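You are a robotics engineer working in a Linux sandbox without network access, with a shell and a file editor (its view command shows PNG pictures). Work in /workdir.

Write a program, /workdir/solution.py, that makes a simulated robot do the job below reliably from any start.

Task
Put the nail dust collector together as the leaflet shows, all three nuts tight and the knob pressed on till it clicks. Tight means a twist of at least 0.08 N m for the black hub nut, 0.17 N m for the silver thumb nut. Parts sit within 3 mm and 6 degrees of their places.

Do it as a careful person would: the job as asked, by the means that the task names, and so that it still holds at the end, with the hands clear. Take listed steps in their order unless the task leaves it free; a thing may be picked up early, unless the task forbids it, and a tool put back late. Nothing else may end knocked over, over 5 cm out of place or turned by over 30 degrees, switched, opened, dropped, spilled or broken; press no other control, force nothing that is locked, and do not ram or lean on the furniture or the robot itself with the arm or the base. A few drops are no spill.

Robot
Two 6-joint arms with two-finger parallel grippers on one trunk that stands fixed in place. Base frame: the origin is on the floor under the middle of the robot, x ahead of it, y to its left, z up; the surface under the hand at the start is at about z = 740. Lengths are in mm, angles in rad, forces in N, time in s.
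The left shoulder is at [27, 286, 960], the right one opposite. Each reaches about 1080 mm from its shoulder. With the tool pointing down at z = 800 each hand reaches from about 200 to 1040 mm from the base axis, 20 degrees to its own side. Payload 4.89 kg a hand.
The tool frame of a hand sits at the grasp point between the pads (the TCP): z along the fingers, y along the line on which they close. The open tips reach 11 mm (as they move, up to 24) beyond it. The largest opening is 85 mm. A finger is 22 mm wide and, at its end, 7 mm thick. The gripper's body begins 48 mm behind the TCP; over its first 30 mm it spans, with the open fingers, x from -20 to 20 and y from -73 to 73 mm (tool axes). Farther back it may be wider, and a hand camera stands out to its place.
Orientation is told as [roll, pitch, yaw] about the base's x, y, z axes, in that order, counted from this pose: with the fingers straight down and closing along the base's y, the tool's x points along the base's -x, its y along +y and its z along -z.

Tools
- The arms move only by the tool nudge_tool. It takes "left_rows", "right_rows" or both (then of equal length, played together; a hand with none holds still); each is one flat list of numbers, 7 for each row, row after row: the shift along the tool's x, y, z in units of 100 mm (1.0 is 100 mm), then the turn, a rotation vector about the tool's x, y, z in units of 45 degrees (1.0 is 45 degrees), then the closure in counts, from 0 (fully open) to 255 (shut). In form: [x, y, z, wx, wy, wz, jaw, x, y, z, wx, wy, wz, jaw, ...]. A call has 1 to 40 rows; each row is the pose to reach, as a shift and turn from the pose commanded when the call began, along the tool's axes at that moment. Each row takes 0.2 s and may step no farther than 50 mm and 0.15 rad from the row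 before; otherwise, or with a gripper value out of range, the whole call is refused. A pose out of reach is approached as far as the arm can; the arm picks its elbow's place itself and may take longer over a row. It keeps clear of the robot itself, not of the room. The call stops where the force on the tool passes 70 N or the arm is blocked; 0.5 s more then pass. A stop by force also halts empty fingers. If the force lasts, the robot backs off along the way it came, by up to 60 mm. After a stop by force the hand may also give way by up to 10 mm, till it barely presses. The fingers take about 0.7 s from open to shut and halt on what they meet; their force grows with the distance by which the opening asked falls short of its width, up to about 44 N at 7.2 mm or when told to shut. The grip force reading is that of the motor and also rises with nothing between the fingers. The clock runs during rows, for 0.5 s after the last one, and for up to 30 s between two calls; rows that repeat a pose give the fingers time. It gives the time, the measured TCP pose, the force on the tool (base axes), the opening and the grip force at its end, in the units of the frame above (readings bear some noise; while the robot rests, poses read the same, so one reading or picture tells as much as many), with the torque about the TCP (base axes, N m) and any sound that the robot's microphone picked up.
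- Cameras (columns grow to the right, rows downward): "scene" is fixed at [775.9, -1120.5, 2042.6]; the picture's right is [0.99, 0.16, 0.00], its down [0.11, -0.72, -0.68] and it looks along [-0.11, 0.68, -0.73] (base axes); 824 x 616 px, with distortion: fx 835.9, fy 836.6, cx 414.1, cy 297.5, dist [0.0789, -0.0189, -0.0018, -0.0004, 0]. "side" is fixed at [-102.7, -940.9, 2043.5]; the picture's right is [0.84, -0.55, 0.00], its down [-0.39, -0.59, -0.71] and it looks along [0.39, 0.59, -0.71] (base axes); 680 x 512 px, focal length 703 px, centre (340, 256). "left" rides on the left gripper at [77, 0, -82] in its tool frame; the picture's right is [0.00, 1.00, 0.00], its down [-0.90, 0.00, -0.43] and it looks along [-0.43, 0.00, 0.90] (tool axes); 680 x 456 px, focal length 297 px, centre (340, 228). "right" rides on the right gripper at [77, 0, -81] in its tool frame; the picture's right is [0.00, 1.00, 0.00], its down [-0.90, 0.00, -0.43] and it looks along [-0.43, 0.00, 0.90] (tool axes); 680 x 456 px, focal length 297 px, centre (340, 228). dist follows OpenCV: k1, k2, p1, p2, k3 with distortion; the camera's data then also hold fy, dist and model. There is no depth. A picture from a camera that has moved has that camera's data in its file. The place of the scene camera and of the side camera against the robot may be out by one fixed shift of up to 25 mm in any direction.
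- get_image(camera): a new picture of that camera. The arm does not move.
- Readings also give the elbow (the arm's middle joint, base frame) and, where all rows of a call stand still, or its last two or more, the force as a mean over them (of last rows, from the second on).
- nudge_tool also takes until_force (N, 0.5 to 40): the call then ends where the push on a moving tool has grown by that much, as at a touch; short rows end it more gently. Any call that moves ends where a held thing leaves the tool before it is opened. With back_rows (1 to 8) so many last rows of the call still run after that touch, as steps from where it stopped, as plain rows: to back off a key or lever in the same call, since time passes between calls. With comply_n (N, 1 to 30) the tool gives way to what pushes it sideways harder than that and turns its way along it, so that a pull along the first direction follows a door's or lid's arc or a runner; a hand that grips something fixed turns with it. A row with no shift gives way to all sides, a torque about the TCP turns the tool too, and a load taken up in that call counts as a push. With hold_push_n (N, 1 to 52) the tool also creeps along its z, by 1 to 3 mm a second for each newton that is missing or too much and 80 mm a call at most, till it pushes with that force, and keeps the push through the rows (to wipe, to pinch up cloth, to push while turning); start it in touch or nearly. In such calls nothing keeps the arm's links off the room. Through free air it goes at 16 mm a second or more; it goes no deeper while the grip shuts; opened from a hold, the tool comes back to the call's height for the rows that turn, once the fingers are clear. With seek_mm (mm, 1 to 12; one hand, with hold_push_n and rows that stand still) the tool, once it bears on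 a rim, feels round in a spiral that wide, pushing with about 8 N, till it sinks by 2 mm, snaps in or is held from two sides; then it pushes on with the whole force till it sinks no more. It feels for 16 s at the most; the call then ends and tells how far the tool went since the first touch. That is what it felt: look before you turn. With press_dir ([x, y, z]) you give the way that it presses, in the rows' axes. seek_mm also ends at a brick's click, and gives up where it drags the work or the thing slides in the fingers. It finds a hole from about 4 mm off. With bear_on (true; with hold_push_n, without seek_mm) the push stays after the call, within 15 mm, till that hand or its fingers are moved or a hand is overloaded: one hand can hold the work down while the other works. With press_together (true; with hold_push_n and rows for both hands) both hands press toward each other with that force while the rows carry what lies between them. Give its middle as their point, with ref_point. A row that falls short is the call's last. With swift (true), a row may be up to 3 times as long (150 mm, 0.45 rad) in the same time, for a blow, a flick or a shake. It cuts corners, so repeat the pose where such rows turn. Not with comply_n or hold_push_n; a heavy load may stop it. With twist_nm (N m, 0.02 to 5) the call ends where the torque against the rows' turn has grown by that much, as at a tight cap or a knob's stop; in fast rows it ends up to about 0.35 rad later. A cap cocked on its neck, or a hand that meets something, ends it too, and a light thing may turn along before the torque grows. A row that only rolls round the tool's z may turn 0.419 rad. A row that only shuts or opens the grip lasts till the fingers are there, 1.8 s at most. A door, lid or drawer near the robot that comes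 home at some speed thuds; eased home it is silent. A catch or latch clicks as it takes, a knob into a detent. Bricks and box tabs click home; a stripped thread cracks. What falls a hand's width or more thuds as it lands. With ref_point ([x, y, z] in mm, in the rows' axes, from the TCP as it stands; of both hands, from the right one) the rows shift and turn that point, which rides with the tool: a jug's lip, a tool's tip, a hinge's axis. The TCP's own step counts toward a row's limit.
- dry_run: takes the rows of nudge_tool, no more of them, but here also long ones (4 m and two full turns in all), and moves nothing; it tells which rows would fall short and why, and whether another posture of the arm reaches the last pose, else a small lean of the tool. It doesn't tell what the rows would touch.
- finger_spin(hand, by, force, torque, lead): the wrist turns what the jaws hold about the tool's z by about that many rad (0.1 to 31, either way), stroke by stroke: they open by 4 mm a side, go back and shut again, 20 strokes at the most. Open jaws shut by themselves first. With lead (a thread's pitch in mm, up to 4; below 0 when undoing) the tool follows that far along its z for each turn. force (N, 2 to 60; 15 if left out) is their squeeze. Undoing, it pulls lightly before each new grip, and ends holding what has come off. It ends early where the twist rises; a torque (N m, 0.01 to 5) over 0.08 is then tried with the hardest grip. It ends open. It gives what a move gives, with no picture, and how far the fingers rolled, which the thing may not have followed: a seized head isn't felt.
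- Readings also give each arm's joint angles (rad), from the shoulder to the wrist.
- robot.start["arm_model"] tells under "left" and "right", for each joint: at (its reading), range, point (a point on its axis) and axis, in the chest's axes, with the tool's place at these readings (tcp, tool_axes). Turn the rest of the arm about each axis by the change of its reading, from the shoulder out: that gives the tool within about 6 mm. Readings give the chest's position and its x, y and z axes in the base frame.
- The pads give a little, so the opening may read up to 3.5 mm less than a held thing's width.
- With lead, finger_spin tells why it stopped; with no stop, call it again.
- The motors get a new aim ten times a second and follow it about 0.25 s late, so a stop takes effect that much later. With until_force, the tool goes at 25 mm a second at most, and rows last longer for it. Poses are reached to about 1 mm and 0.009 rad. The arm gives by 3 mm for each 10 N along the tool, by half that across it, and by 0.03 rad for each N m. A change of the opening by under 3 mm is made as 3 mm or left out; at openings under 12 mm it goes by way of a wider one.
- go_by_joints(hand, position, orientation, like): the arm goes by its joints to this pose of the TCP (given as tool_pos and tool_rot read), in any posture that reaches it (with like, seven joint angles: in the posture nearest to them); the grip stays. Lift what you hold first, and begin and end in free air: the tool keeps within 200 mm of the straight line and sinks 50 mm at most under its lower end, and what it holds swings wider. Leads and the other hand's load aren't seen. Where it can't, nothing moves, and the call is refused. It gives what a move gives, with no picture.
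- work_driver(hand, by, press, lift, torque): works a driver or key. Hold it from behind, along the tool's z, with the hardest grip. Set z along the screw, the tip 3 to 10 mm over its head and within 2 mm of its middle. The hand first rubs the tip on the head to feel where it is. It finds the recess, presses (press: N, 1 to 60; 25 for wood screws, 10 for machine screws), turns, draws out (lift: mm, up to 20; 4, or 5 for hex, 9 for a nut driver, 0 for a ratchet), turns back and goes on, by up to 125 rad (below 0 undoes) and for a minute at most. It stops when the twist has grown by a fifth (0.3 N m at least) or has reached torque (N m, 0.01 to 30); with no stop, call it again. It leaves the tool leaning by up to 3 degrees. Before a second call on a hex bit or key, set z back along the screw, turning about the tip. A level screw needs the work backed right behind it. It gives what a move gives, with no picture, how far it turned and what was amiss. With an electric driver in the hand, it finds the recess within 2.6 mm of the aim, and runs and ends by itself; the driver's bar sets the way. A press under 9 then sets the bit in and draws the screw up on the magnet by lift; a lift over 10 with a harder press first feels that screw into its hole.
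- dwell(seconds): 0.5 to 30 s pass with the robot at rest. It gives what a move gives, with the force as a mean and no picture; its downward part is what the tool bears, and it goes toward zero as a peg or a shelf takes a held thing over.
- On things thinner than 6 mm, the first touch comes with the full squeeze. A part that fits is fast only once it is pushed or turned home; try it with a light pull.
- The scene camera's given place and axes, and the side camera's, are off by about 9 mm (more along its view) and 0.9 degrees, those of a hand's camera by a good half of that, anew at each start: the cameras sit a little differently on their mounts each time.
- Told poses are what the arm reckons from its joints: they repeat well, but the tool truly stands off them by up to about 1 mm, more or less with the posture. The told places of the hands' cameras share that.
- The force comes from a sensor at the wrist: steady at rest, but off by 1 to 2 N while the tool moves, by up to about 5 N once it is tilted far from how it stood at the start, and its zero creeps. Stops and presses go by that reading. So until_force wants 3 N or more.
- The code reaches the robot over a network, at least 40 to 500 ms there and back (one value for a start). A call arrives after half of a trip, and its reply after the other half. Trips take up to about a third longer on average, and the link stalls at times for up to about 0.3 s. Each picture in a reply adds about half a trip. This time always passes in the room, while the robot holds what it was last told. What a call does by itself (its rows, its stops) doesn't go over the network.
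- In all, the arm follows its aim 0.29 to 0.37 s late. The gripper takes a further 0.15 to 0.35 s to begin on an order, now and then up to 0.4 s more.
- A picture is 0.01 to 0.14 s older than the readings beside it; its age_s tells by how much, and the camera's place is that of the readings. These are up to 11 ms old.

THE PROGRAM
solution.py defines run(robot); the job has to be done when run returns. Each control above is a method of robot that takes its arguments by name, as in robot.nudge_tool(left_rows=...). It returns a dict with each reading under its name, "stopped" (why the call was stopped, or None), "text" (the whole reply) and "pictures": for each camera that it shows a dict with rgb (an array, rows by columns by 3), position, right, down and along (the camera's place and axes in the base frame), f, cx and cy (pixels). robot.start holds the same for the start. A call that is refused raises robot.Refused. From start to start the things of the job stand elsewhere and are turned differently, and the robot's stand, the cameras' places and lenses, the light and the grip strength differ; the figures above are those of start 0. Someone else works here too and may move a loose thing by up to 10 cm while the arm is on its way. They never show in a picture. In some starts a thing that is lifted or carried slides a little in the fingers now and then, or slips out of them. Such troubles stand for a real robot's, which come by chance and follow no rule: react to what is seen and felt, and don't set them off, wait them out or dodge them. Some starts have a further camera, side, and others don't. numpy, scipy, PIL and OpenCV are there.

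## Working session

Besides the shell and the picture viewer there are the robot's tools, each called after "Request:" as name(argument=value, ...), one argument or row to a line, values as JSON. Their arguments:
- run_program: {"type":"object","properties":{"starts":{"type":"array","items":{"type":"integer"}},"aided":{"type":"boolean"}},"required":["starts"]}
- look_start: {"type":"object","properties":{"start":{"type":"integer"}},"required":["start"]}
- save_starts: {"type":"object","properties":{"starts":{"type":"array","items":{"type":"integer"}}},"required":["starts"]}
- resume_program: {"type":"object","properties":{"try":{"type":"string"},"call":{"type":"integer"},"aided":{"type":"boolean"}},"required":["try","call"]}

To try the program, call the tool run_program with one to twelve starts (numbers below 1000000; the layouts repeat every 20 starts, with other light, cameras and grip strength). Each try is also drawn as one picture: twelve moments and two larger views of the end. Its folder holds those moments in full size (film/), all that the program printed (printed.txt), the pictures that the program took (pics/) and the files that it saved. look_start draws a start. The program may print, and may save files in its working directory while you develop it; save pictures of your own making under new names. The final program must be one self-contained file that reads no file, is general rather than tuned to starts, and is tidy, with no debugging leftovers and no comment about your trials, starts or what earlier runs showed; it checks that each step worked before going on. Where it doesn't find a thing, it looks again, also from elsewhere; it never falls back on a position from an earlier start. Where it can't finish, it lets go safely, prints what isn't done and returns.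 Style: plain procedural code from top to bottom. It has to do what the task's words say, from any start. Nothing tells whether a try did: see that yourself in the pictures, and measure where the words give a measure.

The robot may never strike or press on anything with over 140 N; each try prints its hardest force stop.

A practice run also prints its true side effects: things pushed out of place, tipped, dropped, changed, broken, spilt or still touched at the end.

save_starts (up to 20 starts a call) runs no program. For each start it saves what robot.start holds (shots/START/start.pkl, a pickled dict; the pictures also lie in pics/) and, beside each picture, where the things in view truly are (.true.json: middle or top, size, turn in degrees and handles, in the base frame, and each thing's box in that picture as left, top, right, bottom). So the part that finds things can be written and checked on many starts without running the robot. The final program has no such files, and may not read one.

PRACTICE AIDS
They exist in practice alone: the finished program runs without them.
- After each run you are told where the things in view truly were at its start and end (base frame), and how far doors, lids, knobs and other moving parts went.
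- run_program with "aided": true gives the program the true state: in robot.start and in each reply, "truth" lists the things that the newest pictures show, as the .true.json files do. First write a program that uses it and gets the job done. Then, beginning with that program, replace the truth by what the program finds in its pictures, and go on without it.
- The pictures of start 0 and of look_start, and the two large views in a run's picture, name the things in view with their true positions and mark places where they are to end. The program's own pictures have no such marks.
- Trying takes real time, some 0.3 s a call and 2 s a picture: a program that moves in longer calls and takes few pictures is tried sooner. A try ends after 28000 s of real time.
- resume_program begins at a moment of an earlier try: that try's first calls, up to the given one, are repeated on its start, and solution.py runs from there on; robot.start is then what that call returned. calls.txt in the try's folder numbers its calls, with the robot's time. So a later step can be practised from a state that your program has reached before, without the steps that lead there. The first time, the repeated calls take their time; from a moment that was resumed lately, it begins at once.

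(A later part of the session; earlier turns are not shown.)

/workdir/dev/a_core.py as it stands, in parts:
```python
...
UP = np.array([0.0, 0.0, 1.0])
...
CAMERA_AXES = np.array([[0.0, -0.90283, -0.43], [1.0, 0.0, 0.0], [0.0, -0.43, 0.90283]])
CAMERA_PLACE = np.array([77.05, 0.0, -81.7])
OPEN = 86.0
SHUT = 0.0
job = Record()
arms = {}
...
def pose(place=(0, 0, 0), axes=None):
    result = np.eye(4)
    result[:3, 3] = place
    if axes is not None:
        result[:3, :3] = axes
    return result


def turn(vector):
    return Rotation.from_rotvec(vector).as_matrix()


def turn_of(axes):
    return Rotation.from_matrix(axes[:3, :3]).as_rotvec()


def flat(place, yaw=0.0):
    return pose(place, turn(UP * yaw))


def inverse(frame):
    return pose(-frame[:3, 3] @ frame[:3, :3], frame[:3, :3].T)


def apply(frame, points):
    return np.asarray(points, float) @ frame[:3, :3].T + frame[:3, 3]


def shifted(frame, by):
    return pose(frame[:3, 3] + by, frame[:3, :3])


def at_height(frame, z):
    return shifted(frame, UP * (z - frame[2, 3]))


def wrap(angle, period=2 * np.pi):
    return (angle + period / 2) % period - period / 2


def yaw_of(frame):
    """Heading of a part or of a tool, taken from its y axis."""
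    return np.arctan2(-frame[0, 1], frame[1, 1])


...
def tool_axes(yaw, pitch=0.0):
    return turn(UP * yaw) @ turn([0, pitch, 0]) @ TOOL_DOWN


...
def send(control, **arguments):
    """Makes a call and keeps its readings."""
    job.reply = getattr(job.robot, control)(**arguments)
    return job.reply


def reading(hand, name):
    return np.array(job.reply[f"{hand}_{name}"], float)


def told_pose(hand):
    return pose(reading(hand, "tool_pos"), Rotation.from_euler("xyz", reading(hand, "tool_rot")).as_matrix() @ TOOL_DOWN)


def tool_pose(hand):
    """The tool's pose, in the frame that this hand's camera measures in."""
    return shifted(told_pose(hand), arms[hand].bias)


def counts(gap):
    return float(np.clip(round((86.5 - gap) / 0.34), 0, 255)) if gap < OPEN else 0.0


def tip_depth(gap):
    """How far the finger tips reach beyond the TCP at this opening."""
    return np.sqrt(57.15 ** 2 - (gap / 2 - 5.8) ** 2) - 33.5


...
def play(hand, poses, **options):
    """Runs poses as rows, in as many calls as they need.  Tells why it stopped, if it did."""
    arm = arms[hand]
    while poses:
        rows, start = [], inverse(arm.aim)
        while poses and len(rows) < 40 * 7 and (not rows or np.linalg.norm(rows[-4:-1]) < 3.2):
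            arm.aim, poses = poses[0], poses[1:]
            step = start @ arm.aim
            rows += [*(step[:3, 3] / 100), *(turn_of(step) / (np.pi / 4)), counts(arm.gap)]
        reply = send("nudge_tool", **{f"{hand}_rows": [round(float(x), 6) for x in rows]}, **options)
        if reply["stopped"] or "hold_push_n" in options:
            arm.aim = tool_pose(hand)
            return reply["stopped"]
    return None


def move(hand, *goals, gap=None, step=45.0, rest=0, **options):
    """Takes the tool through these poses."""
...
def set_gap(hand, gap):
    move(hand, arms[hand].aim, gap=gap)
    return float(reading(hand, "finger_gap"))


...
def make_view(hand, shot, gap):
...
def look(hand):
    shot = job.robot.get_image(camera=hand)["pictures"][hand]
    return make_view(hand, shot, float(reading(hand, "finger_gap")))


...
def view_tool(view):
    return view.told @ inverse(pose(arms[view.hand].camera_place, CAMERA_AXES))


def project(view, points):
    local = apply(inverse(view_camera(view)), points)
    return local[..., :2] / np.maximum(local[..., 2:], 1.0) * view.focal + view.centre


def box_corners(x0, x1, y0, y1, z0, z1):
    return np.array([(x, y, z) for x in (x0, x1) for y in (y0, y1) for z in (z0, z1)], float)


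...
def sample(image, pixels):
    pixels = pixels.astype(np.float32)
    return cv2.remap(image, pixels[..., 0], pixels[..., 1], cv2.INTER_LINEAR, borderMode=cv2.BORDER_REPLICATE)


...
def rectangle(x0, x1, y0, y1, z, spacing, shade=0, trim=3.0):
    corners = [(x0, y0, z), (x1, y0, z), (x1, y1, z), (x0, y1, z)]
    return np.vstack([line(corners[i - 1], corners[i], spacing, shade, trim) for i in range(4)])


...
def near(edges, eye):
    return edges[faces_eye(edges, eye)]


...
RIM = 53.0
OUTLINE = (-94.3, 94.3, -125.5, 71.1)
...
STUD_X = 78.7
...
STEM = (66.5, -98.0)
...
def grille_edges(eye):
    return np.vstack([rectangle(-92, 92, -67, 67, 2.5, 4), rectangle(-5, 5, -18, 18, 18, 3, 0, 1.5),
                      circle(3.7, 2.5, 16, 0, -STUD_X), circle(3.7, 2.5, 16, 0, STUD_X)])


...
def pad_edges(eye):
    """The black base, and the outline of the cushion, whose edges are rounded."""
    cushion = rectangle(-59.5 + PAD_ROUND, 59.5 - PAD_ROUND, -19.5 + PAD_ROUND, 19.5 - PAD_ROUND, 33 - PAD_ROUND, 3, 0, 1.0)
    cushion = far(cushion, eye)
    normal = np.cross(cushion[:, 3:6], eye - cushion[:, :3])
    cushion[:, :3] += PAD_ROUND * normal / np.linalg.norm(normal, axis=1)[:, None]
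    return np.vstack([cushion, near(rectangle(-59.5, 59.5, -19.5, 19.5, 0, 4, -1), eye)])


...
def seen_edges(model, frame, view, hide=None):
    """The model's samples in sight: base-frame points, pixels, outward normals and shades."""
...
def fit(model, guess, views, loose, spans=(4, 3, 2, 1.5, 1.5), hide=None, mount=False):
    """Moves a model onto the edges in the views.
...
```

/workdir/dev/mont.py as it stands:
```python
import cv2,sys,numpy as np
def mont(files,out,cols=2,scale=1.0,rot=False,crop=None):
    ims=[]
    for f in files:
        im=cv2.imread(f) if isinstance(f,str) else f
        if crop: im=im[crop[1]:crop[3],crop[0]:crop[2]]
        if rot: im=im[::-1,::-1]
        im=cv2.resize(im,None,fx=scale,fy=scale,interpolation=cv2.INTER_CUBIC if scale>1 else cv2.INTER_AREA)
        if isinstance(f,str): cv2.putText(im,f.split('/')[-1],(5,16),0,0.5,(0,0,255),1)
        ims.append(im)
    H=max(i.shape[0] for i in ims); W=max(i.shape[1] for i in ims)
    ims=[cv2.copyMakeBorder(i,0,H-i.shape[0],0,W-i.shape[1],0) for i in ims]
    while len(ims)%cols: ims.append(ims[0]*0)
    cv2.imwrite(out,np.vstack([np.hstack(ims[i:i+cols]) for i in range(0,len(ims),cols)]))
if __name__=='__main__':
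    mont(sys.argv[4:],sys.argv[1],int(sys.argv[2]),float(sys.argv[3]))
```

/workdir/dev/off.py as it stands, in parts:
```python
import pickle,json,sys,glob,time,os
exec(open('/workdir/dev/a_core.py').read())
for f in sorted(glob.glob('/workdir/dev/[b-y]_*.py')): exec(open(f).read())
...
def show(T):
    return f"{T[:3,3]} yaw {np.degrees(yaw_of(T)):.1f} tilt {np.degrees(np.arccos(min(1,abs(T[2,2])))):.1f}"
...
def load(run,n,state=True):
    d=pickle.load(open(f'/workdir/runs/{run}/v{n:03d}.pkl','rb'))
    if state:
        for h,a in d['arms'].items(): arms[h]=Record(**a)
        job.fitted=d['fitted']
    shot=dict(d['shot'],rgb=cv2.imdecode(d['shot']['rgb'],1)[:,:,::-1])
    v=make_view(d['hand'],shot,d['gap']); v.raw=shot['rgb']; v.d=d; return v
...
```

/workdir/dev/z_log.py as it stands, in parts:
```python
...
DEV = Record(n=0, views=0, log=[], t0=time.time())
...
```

View /workdir/dev/m1.png

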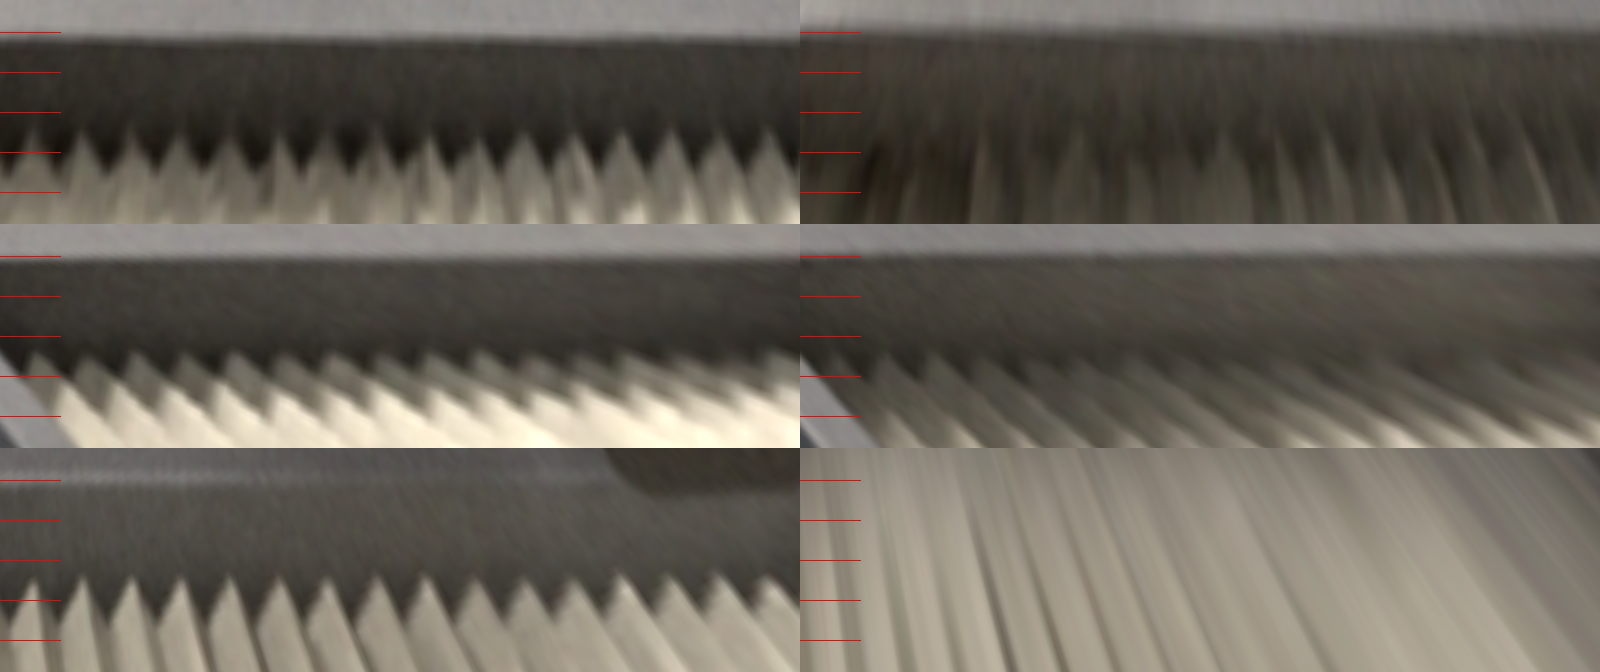

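View /workdir/dev/m2.png

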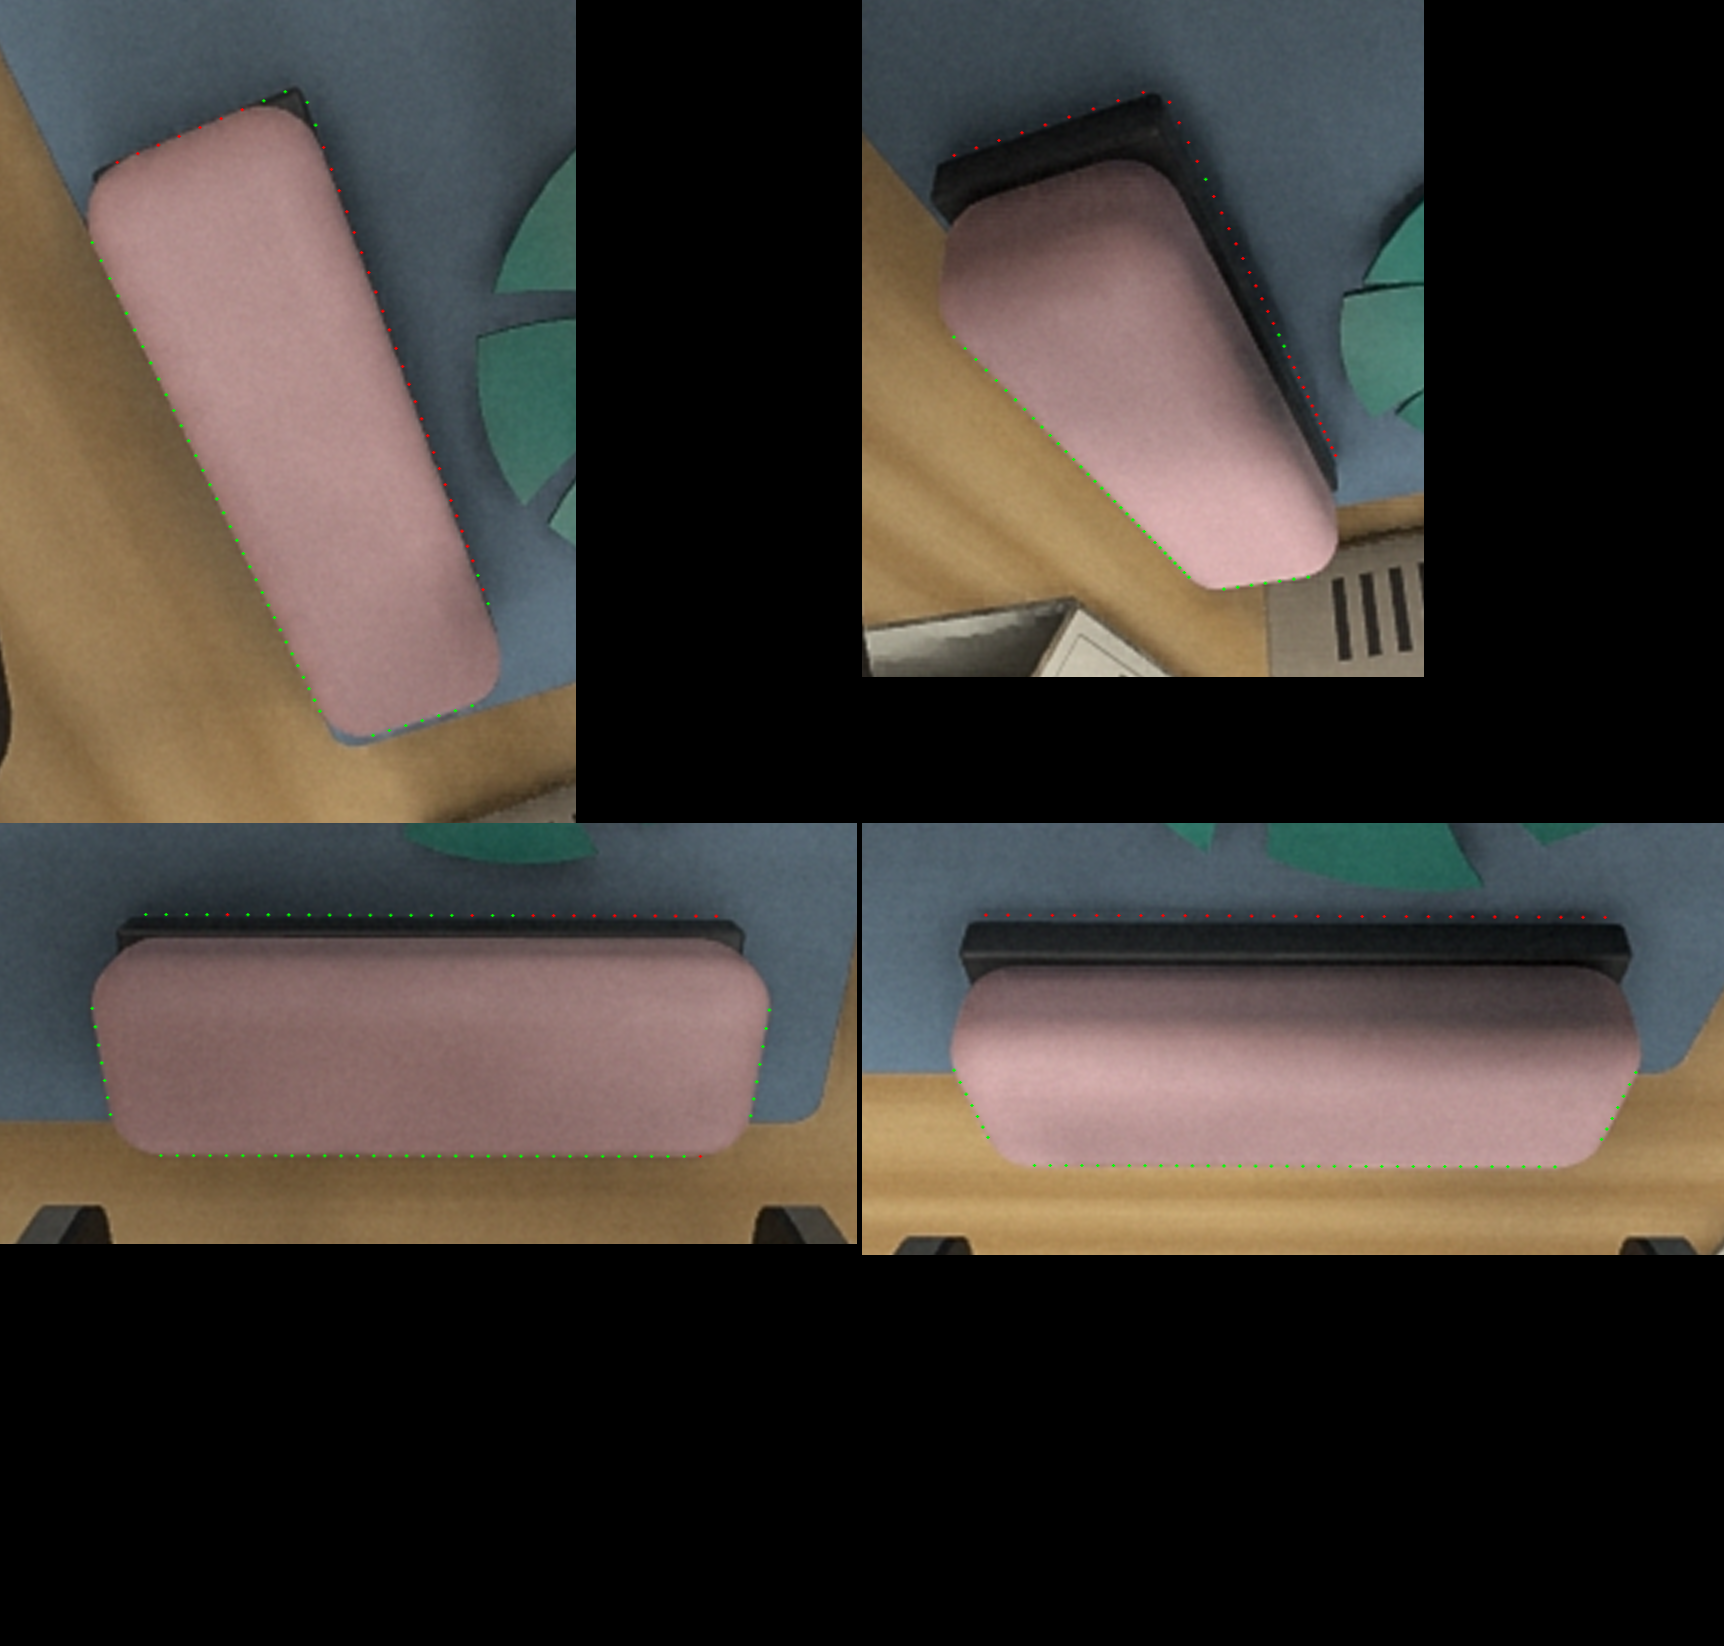

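```bash
cd /workdir && python3 dev/mont.py dev/m1.png 5 0.58 $(for s in $(seq 0 19); do echo shots/$s/pics/000_right.png; done); python3 dev/mont.py dev/m2.png 5 0.58 $(for s in $(seq 20 39); do echo shots/$s/pics/000_left.png; done)
```

```text
(no output)
```

View /workdir/dev/m1.png

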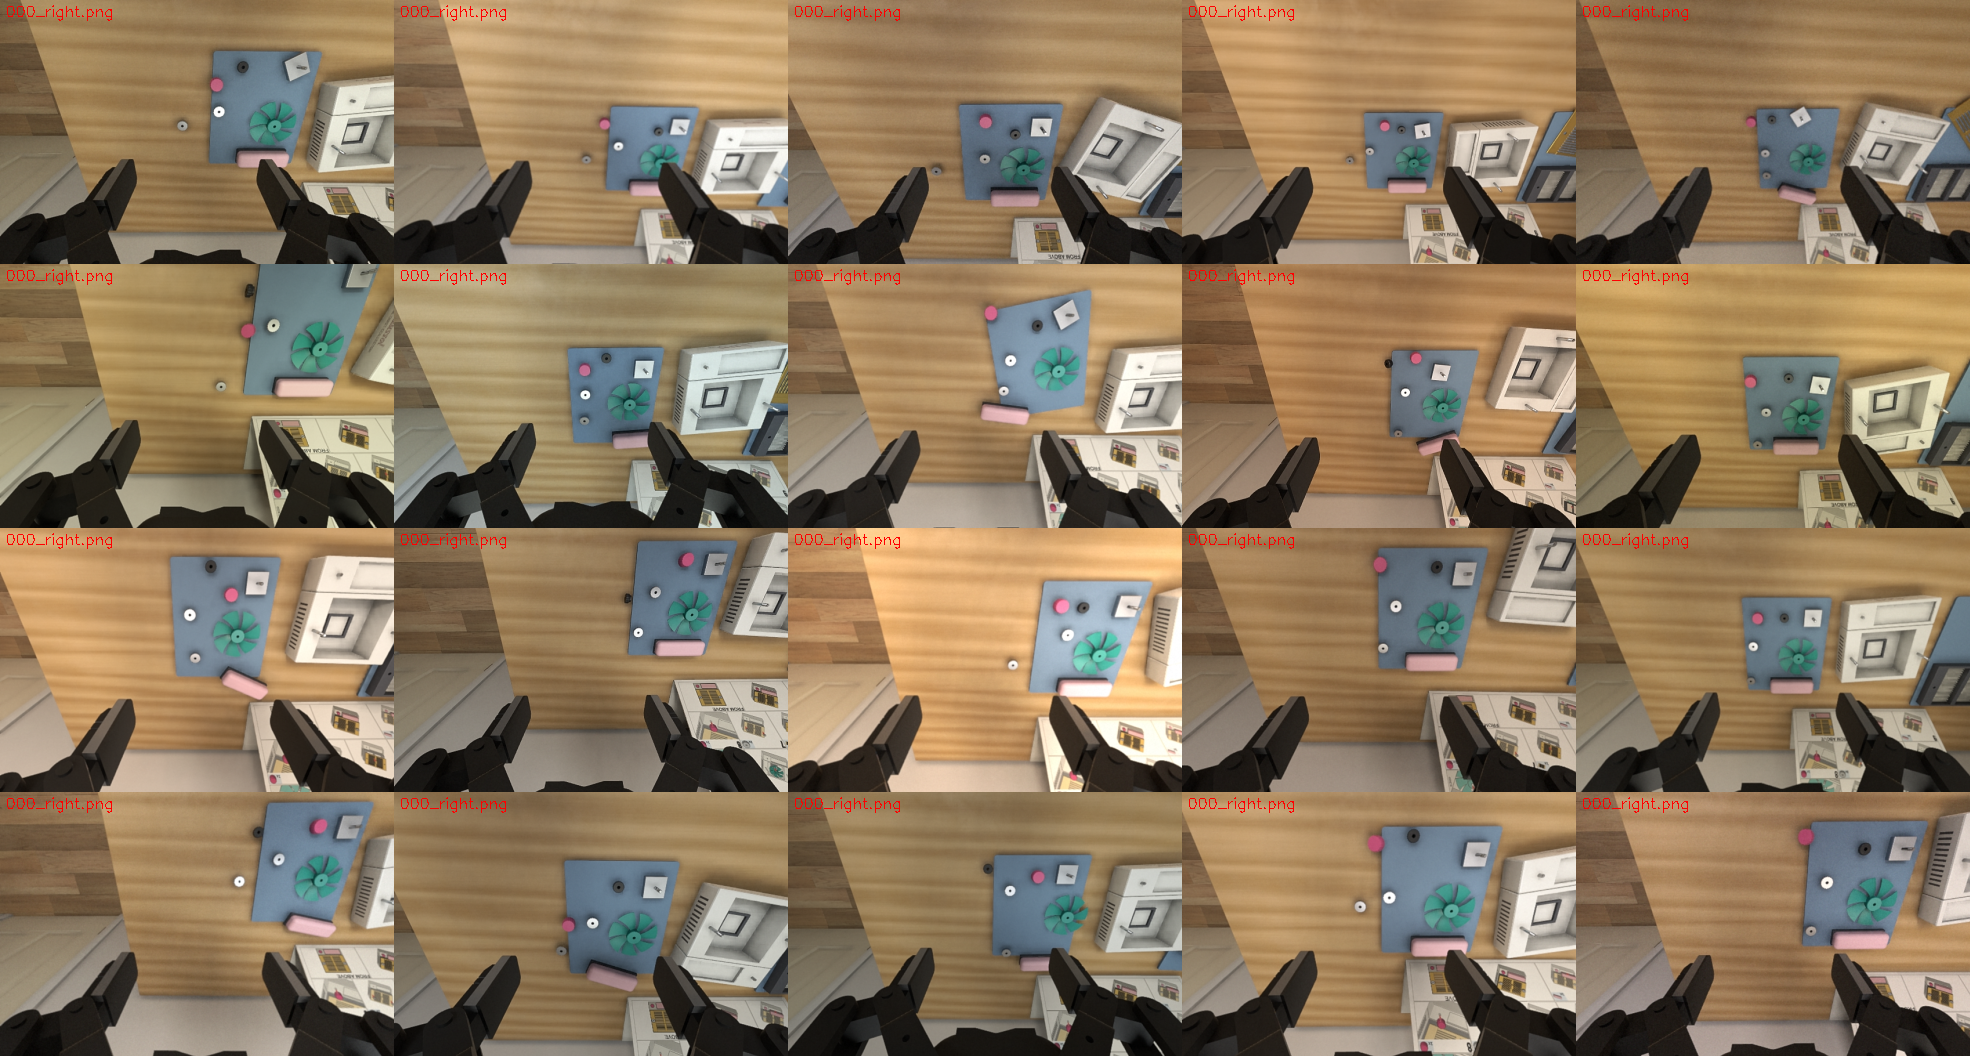

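View /workdir/dev/m2.png

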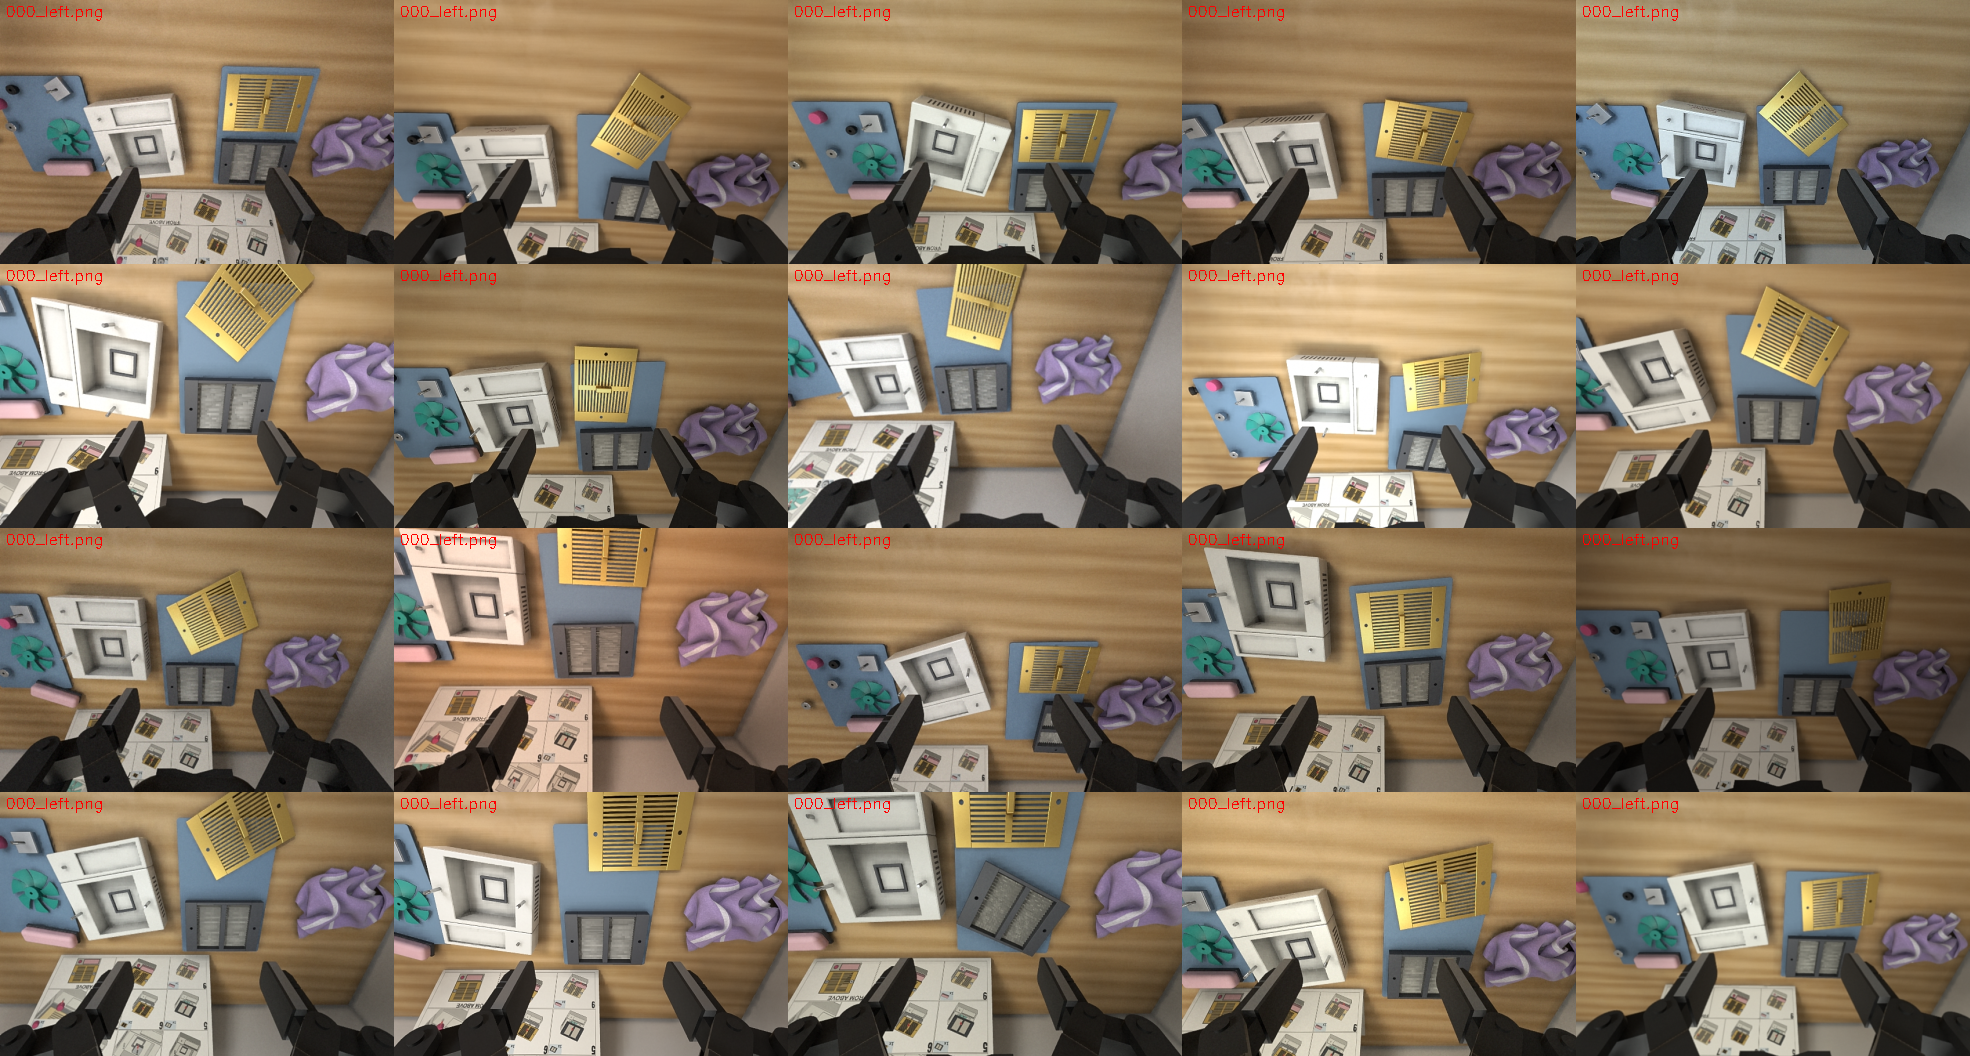

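```bash
cd /workdir && python3 - <<'E'
s=open('dev/a_core.py').read()
s=s.replace('''        if reply["stopped"] or "hold_push_n" in options:
            arm.aim = tool_pose(hand)
            return reply["stopped"]
''','''        short = "out of reach" in reply["text"]
        if reply["stopped"] or short or "hold_push_n" in options:
            arm.aim = tool_pose(hand)
            return reply["stopped"] or ("out of reach" if short else None)
''')
s+='''

def edge_field(view):
    """For each pixel, the direction of the edge there as a doubled angle; short where the edge is faint."""
    if view.field is None:
        dx, dy = (cv2.Sobel(view.rgb, cv2.CV_32F, *order) / 8 for order in ((1, 0), (0, 1)))
        xx, yy, xy = (dx * dx).sum(2), (dy * dy).sum(2), (dx * dy).sum(2)
        field = np.dstack([xx - yy, 2 * xy]) / (xx + yy + 5.0 ** 2)[..., None] * ~view.covered[..., None]
        view.field = cv2.GaussianBlur(field.astype(np.float32), (0, 0), 1.0)
    return view.field


def slide(model, guess, views, reach, step, turns=(0.0,), hide=None):
    """Tries the model all over a level patch round the guess.  Gives the pose that matches best."""
    ticks = np.arange(-(reach // step), reach // step + 1) * step
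    shifts = np.array([(x, y, 0.0) for x in ticks for y in ticks if np.hypot(x, y) <= reach])
    best, best_score = guess, 0.0
    for angle in turns:
        frame = pose(guess[:3, 3], turn(UP * angle) @ guess[:3, :3])
        total, count = np.zeros(len(shifts)), 0
        for view in views:
            points, _, normals, _ = seen_edges(model, frame, view, hide)
            if len(points):
                doubled = np.c_[normals[:, 0] ** 2 - normals[:, 1] ** 2, 2 * normals[:, 0] * normals[:, 1]]
                total += np.einsum("snk,nk->s", sample(edge_field(view), project(view, points + shifts[:, None])), doubled)
                count += len(points)
        score = total / (count + 20)
        if score.max() > best_score:
            best, best_score = shifted(frame, shifts[score.argmax()]), score.max()
    return best
'''
s=s.replace("near(rectangle(-59.5, 59.5, -19.5, 19.5, 0, 4, -1), eye)","near(rectangle(-58.8, 58.8, -18.7, 18.7, 0.5, 4, -1), eye)")
open('dev/a_core.py','w').write(s)
E
cat > dev/exp2.py <<'E'

def truth(name, k=0):
    t = [x for x in DEV.things if x['name'] == name][k]
    return flat([*t['centre'][:2], t['foot_top_z'][0]], np.radians(t['yaw']))
def aimed(target, distance, yaw, pitch):
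    axes = tool_axes(yaw, pitch)
    return pose(np.array(target) - axes @ (CAMERA_AXES[:, 2] * distance + CAMERA_PLACE), axes)
FLAT = (5, 5, 3, 1e-3, 1e-3, .1)
def calibrate(hand, guess):
    arm = arms[hand]; views = []; A = []; b = []
    mid = apply(guess, [0, -27, 50])
    s = 1 if hand == 'right' else -1
    move(hand, at_height(arm.aim, 950))
    for yaw, pitch, d in [(1.9*s, 0.1, 200), (0.5*s, -0.45, 230), (-1.3*s, 0.1, 200), (-0.2*s, 0.2, 190)]:
        move(hand, aimed(mid, d, yaw, pitch), rest=1); v = look(hand); views.append(v)
        T = told_pose(hand); A.append(np.c_[T[:3, :3], np.eye(3)]); b.append(v.told[:3, 3] - T[:3, 3] - T[:3, :3] @ CAMERA_PLACE)
    x = np.linalg.lstsq(np.vstack(A + [np.diag([.05] * 3 + [.3] * 3)]), np.concatenate(b + [np.zeros(6)]), rcond=None)[0]
    arm.camera_place = CAMERA_PLACE + x[:3]; arm.bias = x[3:]; arm.aim = shifted(arm.aim, arm.bias)
    from scipy.optimize import least_squares
    marks = box_corners(*OUTLINE, 13, RIM); seen = []
    for v in views:
        P = slide(housing_edges, guess, [v], 24, 2, np.arange(-2, 3) * .02)
        P, s = fit(housing_edges, P, [v], (8, 8, 8, .02, .02, .03), (8, 6, 5, 4, 3, 2, 1.5)); print('view', show(P), s)
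        seen.append(project(v, apply(P, marks)))
    def misses(x):
        arm.mount = pose(x[:3], turn(x[3:6]))
        return np.r_[np.ravel([project(v, apply(guess @ flat([x[6], x[7], 0], x[8]), marks)) - q for v, q in zip(views, seen)]), x[:3] / 8, x[3:6] / .02]
    x = least_squares(misses, np.zeros(9), loss='soft_l1').x; print(np.abs(misses(x)).max(), x)
    H, s = fit(housing_edges, guess @ flat([x[6], x[7], 0], x[8]), views, FLAT, (4, 3, 2, 1.5, 1.5), mount=True)
    print('calib', hand, show(H), s, arm.mount[:3, 3], turn_of(arm.mount) * 1000)
    arm.housing = H
def settle(hand, goal, **k):
    arms[hand].aim = tool_pose(hand); return move(hand, goal, rest=1, **k)
def pick(hand, model, guess, height, width, depth, yaw, opening, squeeze=SHUT):
    top = apply(guess, [0, 0, height]); big = model in (filter_edges, grille_edges)
    first = aimed(top, 220 if big else 160, yaw, 0.2)
    move(hand, at_height(arms[hand].aim, max(arms[hand].aim[2, 3], 880)), at_height(first, 880), first, gap=OPEN); v1 = look(hand)
    settle(hand, pose(top + UP * 55, tool_axes(yaw))); v2 = look(hand)
    T = slide(model, guess, [v1, v2], 6, 1)
    T, s = fit(model, T, [v1, v2], FLAT, (4, 3, 2, 1.5, 1.5)); print('PART', show(T), s)
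    if model in (motor_edges, filter_edges, grille_edges, pad_edges): yaw = yaw + wrap(yaw_of(T) - yaw, np.pi / 2)
    G = pose(apply(T, [0, 0, height - depth + tip_depth(width)]), tool_axes(yaw))
    settle(hand, shifted(G, UP * 25), gap=opening)
    move(hand, G, step=12, rest=1)
    g = set_gap(hand, squeeze); held = inverse(tool_pose(hand)) @ T
    move(hand, shifted(arms[hand].aim, UP * 15), step=8)
    move(hand, at_height(arms[hand].aim, 885), rest=1); v = look(hand)
    P, s = fit(model, view_tool(v) @ held, [v], (1, 1, 1, .03, .03, .03)); h2 = inverse(view_tool(v)) @ P
    print('HELD', held[:3, 3], '->', h2[:3, 3], turn_of(h2[:3, :3] @ held[:3, :3].T) * 1000, s)
    held = held.copy(); held[:2, 3] = h2[:2, 3]
    if big: held[:3, :3] = turn([0, 0, turn_of(h2[:3, :3] @ held[:3, :3].T)[2]]) @ held[:3, :3]
    return held
def place(hand, model, held, local, travel, period, hold_yaw=0, push=0):
    arm = arms[hand]
    T = arm.housing @ pose(local); G = T @ inverse(held)
    want = hold_yaw + (wrap(yaw_of(G) - hold_yaw, period) if period else 0)
    local = pose(local) @ flat([0, 0, 0], want - yaw_of(G)); T = arm.housing @ local; G = T @ inverse(held)
    move(hand, at_height(G, 895), shifted(G, UP * (travel + 15)), rest=1); v = look(hand)
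    H, s = fit(housing_edges, arm.housing, [v], (3, 3, .2, 1e-3, 1e-3, .05)); print('HOUSING', show(H), s)
    settle(hand, shifted(G, UP * (travel + 3))); v = look(hand)
    P, s = fit(model, view_tool(v) @ held, [v], (1, 1, .3, .01, .01, .03)); print('OVER', show(inverse(arm.housing) @ P), s)
    err = (G[:3, 3] - view_tool(v)[:3, 3]) * [1, 1, 0]; print('err', err)
    G = shifted(G, err)
    stop = move(hand, shifted(G, UP * (travel + 2)), shifted(G, -UP * 2.5), step=3, until_force=5)
    left = tool_pose(hand)[2, 3] - G[2, 3]; print('LEFT', left); look(hand)
    if left > 2.5 + push:
        move(hand, arm.aim, rest=2, hold_push_n=10, seek_mm=3)
        left = tool_pose(hand)[2, 3] - G[2, 3]; print('LEFT', left); look(hand)
    return T
def release(hand, gap, model, T):
    arms[hand].aim = tool_pose(hand)
    set_gap(hand, gap); move(hand, shifted(arms[hand].aim, UP * 20), step=10); move(hand, shifted(arms[hand].aim, UP * 50), gap=OPEN, rest=2); v = look(hand)
    P, s = fit(model, T, [v], (2, 2, 2, .03, .03, .03)); print('SEATED', show(inverse(arms[hand].housing) @ P), s)
    H, s = fit(housing_edges, arms[hand].housing, [v], (3, 3, .2, 1e-3, 1e-3, .05)); print('HOUSING', show(H), s)
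    if s > .7: arms[hand].housing = H
    return P
def roll(hand, angle, step=0.415, first=[], last=[], **options):
    arm = arms[hand]; n = int(np.ceil(abs(angle) / step)); rows = list(first)
    for i in range(1, n + 1): rows += [0, 0, 0, 0, 0, angle * i / n / (np.pi / 4), counts(arm.gap)]
    for gap in last: rows += rows[-7:-1] + [counts(gap)]; arm.gap = gap
    arm.aim = arm.aim @ pose(axes=turn(UP * angle))
    r = send('nudge_tool', **{hand + '_rows': [float(x) for x in rows]}, **options)
    if r['stopped']: arm.aim = tool_pose(hand)
    return r['stopped']
def screw(hand, model, T, width, limit):
    arm = arms[hand]; total = 0; start = None
    for k in range(13):
        y0 = yaw_of(tool_pose(hand))
        stop = roll(hand, yaw_of(arm.aim) + 2.2, twist_nm=limit)
        total += y0 - yaw_of(tool_pose(hand)); print('STROKE', k, total / 2 / np.pi, stop)
        if stop or k % 2 == 0:
            v = look(hand); P, s = fit(model, T, [v], (.5, .5, 3, .03, .03, .03), (8, 6, 4, 3, 2, 1.5)); T = flat(P[:3, 3])
            H, s2 = fit(housing_edges, arm.housing, [v], (3, 3, .2, 1e-3, 1e-3, .05), (8, 6, 4, 3, 2, 1.5)); print('NUT', show(inverse(arm.housing) @ P), s, 'H', show(H), s2)
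        if stop: break
        move(hand, arm.aim, gap=width + 9); move(hand, shifted(arm.aim, -UP * (y0 - yaw_of(arm.aim)) / 2 / np.pi))
        roll(hand, yaw_of(arm.aim) - 2.2, last=[width - 2])
    set_gap(hand, width + 9); send('dwell', seconds=.5); roll(hand, yaw_of(arm.aim) - 1.0, last=[SHUT]); send('dwell', seconds=.5); look(hand)
    for k in range(12):
        roll(hand, 0.06, step=.03); print('TWIST', k, yaw_of(tool_pose(hand)), reading(hand, 'wrist_torque'))
        if abs(reading(hand, 'wrist_torque')[2]) > (.45 if DEV.wreck else .26): break
    v = look(hand); H, s2 = fit(housing_edges, arm.housing, [v], (3, 3, .2, 1e-3, 1e-3, .05), (14, 10, 8, 6, 4, 3, 2, 1.5)); print('H', show(H), s2)
    return T
def knob_and_pad(h):
    arm = arms[h]
    held = pick(h, knob_edges, truth('speed knob'), 17, 26, 9, 0, 38)
    side = wrap(yaw_of(arm.housing) + np.pi / 2, np.pi)
    T = place(h, knob_edges, held, [*STEM, 54], 9, 0, side, push=7)
    for k in range(12):
        stop = move(h, shifted(arm.aim, -UP * 1.5))
        if stop or reading(h, 'ft_force')[2] > 45: break
    look(h); move(h, shifted(tool_pose(h), UP * 0)); release(h, 36, knob_edges, T)
    g = truth('wrist pad'); held = pick(h, pad_edges, g, 33, 39, 14, wrap(yaw_of(g), np.pi), 52)
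    T = place(h, pad_edges, held, [-24.25, -97.8, 47], 6, np.pi); release(h, 45, pad_edges, T)
def run(robot):
    job.robot = robot; job.reply = robot.start; job.fitted = []; DEV.things = robot.start['truth']
    start = int(os.getcwd().split('start')[-1]); DEV.wreck = start in (0, 14)
    for h in ('left', 'right'):
        arms[h] = Record(bias=np.zeros(3), gap=OPEN, mount=np.eye(4), camera_place=CAMERA_PLACE); arms[h].aim = tool_pose(h)
    try:
        move('left', pose([600, 290, 1000], tool_axes(0, .15))); move('right', pose([600, -170, 1000], tool_axes(0, .15)))
        for h in ('left', 'right'):
            r = robot.get_image(camera=h); DEV.truth = r['truth']; make_view(h, r['pictures'][h], 85)
            DEV.things = DEV.things + [t for t in r['truth'] if t['name'] not in [x['name'] for x in DEV.things]]
        DEV.truth = None
        H0 = truth('collector housing') @ pose([0, 27.2, 0])
        if start in (14, 9):
            move('right', pose([480, -420, 1000], tool_axes(0)))
            h = 'left'; arm = arms[h]; calibrate(h, H0)
            for name, full, model, height, width, depth, z in (('filter', 'pleated filter', filter_edges, 20, 12, 9, 53), ('grille', 'grille', grille_edges, 18, 10, 10, 73)):
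                g = truth(full); held = pick(h, model, g, height, width, depth, wrap(yaw_of(g) + np.pi / 2, np.pi), 28)
                T = place(h, model, held, [0, 0, z], 88 - z, np.pi); job.fitted.append(name); release(h, 26, model, T)
            move(h, at_height(arm.aim, 950), pose([480, 420, 1000], tool_axes(0)))
            job.fitted = ['motor', 'filter', 'grille']
            h = 'right'; arm = arms[h]
            pre = pickle.load(open('/workdir/dev/nothing.pkl', 'rb')) if False else None
        move('left', pose([480, 420, 1000], tool_axes(0)))
        h = 'right'; arm = arms[h]
        if start in (14, 9): job.fitted = ['motor', 'filter', 'grille']; model = housing_edges; globals()['housing_edges'] = lambda eye: np.vstack([model(eye), grille_edges(eye - [0, 0, 73]) + [0, 0, 73, 0, 0, 0, 0]])
        calibrate(h, H0)
        if start in (0, 13):
            g = truth('fan motor'); held = pick(h, motor_edges, g, 14, 40, 8, wrap(yaw_of(g), np.pi / 2), 52)
            T = place(h, motor_edges, held, [0, 0, 8], 6, np.pi / 2); job.fitted.append('motor'); P = release(h, 48, motor_edges, T)
            xy = list((inverse(arm.housing) @ P)[:2, 3])
            held = pick(h, fan_edges, truth('fan wheel'), 16, 30, 5, 0, 40)
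            T = place(h, fan_edges, held, xy + [22], 27, 0); job.fitted.append('fan'); P = release(h, 38, fan_edges, T)
            xy = list((inverse(arm.housing) @ P)[:2, 3])
            held = pick(h, hub_nut_edges, truth('black hub nut'), 13, 22, 8, 0, 34)
            T = place(h, hub_nut_edges, held, xy + [44.5], 4.5, 0, 1.5)
            T = screw(h, hub_nut_edges, T, 22, .06); release(h, 32, hub_nut_edges, T)
        if start in (14, 9):
            held = pick(h, thumb_nut_edges, truth('silver thumb nut'), 14, 24.8, 9, 0, 37)
            T = place(h, thumb_nut_edges, held, [STUD_X, 0, 83.5], 4.5, 0, 1.5)
            T = screw(h, thumb_nut_edges, T, 24.8, .08); release(h, 35, thumb_nut_edges, T)
        if start in (2, 9, 3): knob_and_pad(h)
    except Exception:
        traceback.print_exc()
    pickle.dump(DEV.log, open('log.pkl', 'wb')); print('\n'.join(['.' * 100] * 30)); print('real', time.time() - DEV.t0)
E
cat dev/a_core.py dev/z_log.py dev/exp2.py > solution.py; python3 -m py_compile solution.py && cat > dev/t3.py <<'E'
exec(open('/workdir/dev/off.py').read())
for run,g in (('005_start0',flat([646,42,740],np.radians(-84))),('005_start2',flat([654,105,740],np.radians(163)))):
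  g=g@pose([0,27.2,0])
  for n in (3,5,7,9):
    v=load(run,n); t=time.time()
    P = slide(housing_edges, shifted(g,[8,-9,0]), [v], 24, 2, np.arange(-2, 3) * .02); t=time.time()-t
    P2, s = fit(housing_edges, P, [v], (8, 8, 8, .02, .02, .03), (8, 6, 5, 4, 3, 2, 1.5)); print('view', show(P),show(P2), s,t)
E
python3 dev/t3.py
```

```text
view [671.05  43.84 740.  ] yaw -86.3 tilt 0.0 [675.68  43.7  733.91] yaw -84.5 tilt 0.4 0.9495549201965332 0.05304527282714844
view [671.05  47.84 740.  ] yaw -82.9 tilt 0.0 [672.62  45.53 733.94] yaw -84.4 tilt 0.4 0.9184290170669556 0.05089688301086426
view [671.05  41.84 740.  ] yaw -84.0 tilt 0.0 [671.44  42.85 734.88] yaw -84.2 tilt 0.5 0.9506579041481018 0.05031442642211914
view [675.05  41.84 740.  ] yaw -82.9 tilt 0.0 [675.46  43.56 733.96] yaw -84.3 tilt 0.4 0.9456868767738342 0.0490107536315918
view [648.05  81.99 740.  ] yaw 163.0 tilt 0.0 [648.72  81.92 738.24] yaw 163.5 tilt 0.1 0.9583333134651184 0.05443620681762695
view [650.05  77.99 740.  ] yaw 163.0 tilt 0.0 [649.57  77.62 737.52] yaw 163.5 tilt 0.1 0.9123867154121399 0.051321983337402344
view [646.05  81.99 740.  ] yaw 164.1 tilt 0.0 [645.52  81.71 737.3 ] yaw 163.4 tilt 0.2 0.9402487277984619 0.05118274688720703
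view [642.05  79.99 740.  ] yaw 163.0 tilt 0.0 [642.19  79.62 737.52] yaw 163.5 tilt 0.1 0.9692307710647583 0.05135035514831543
```

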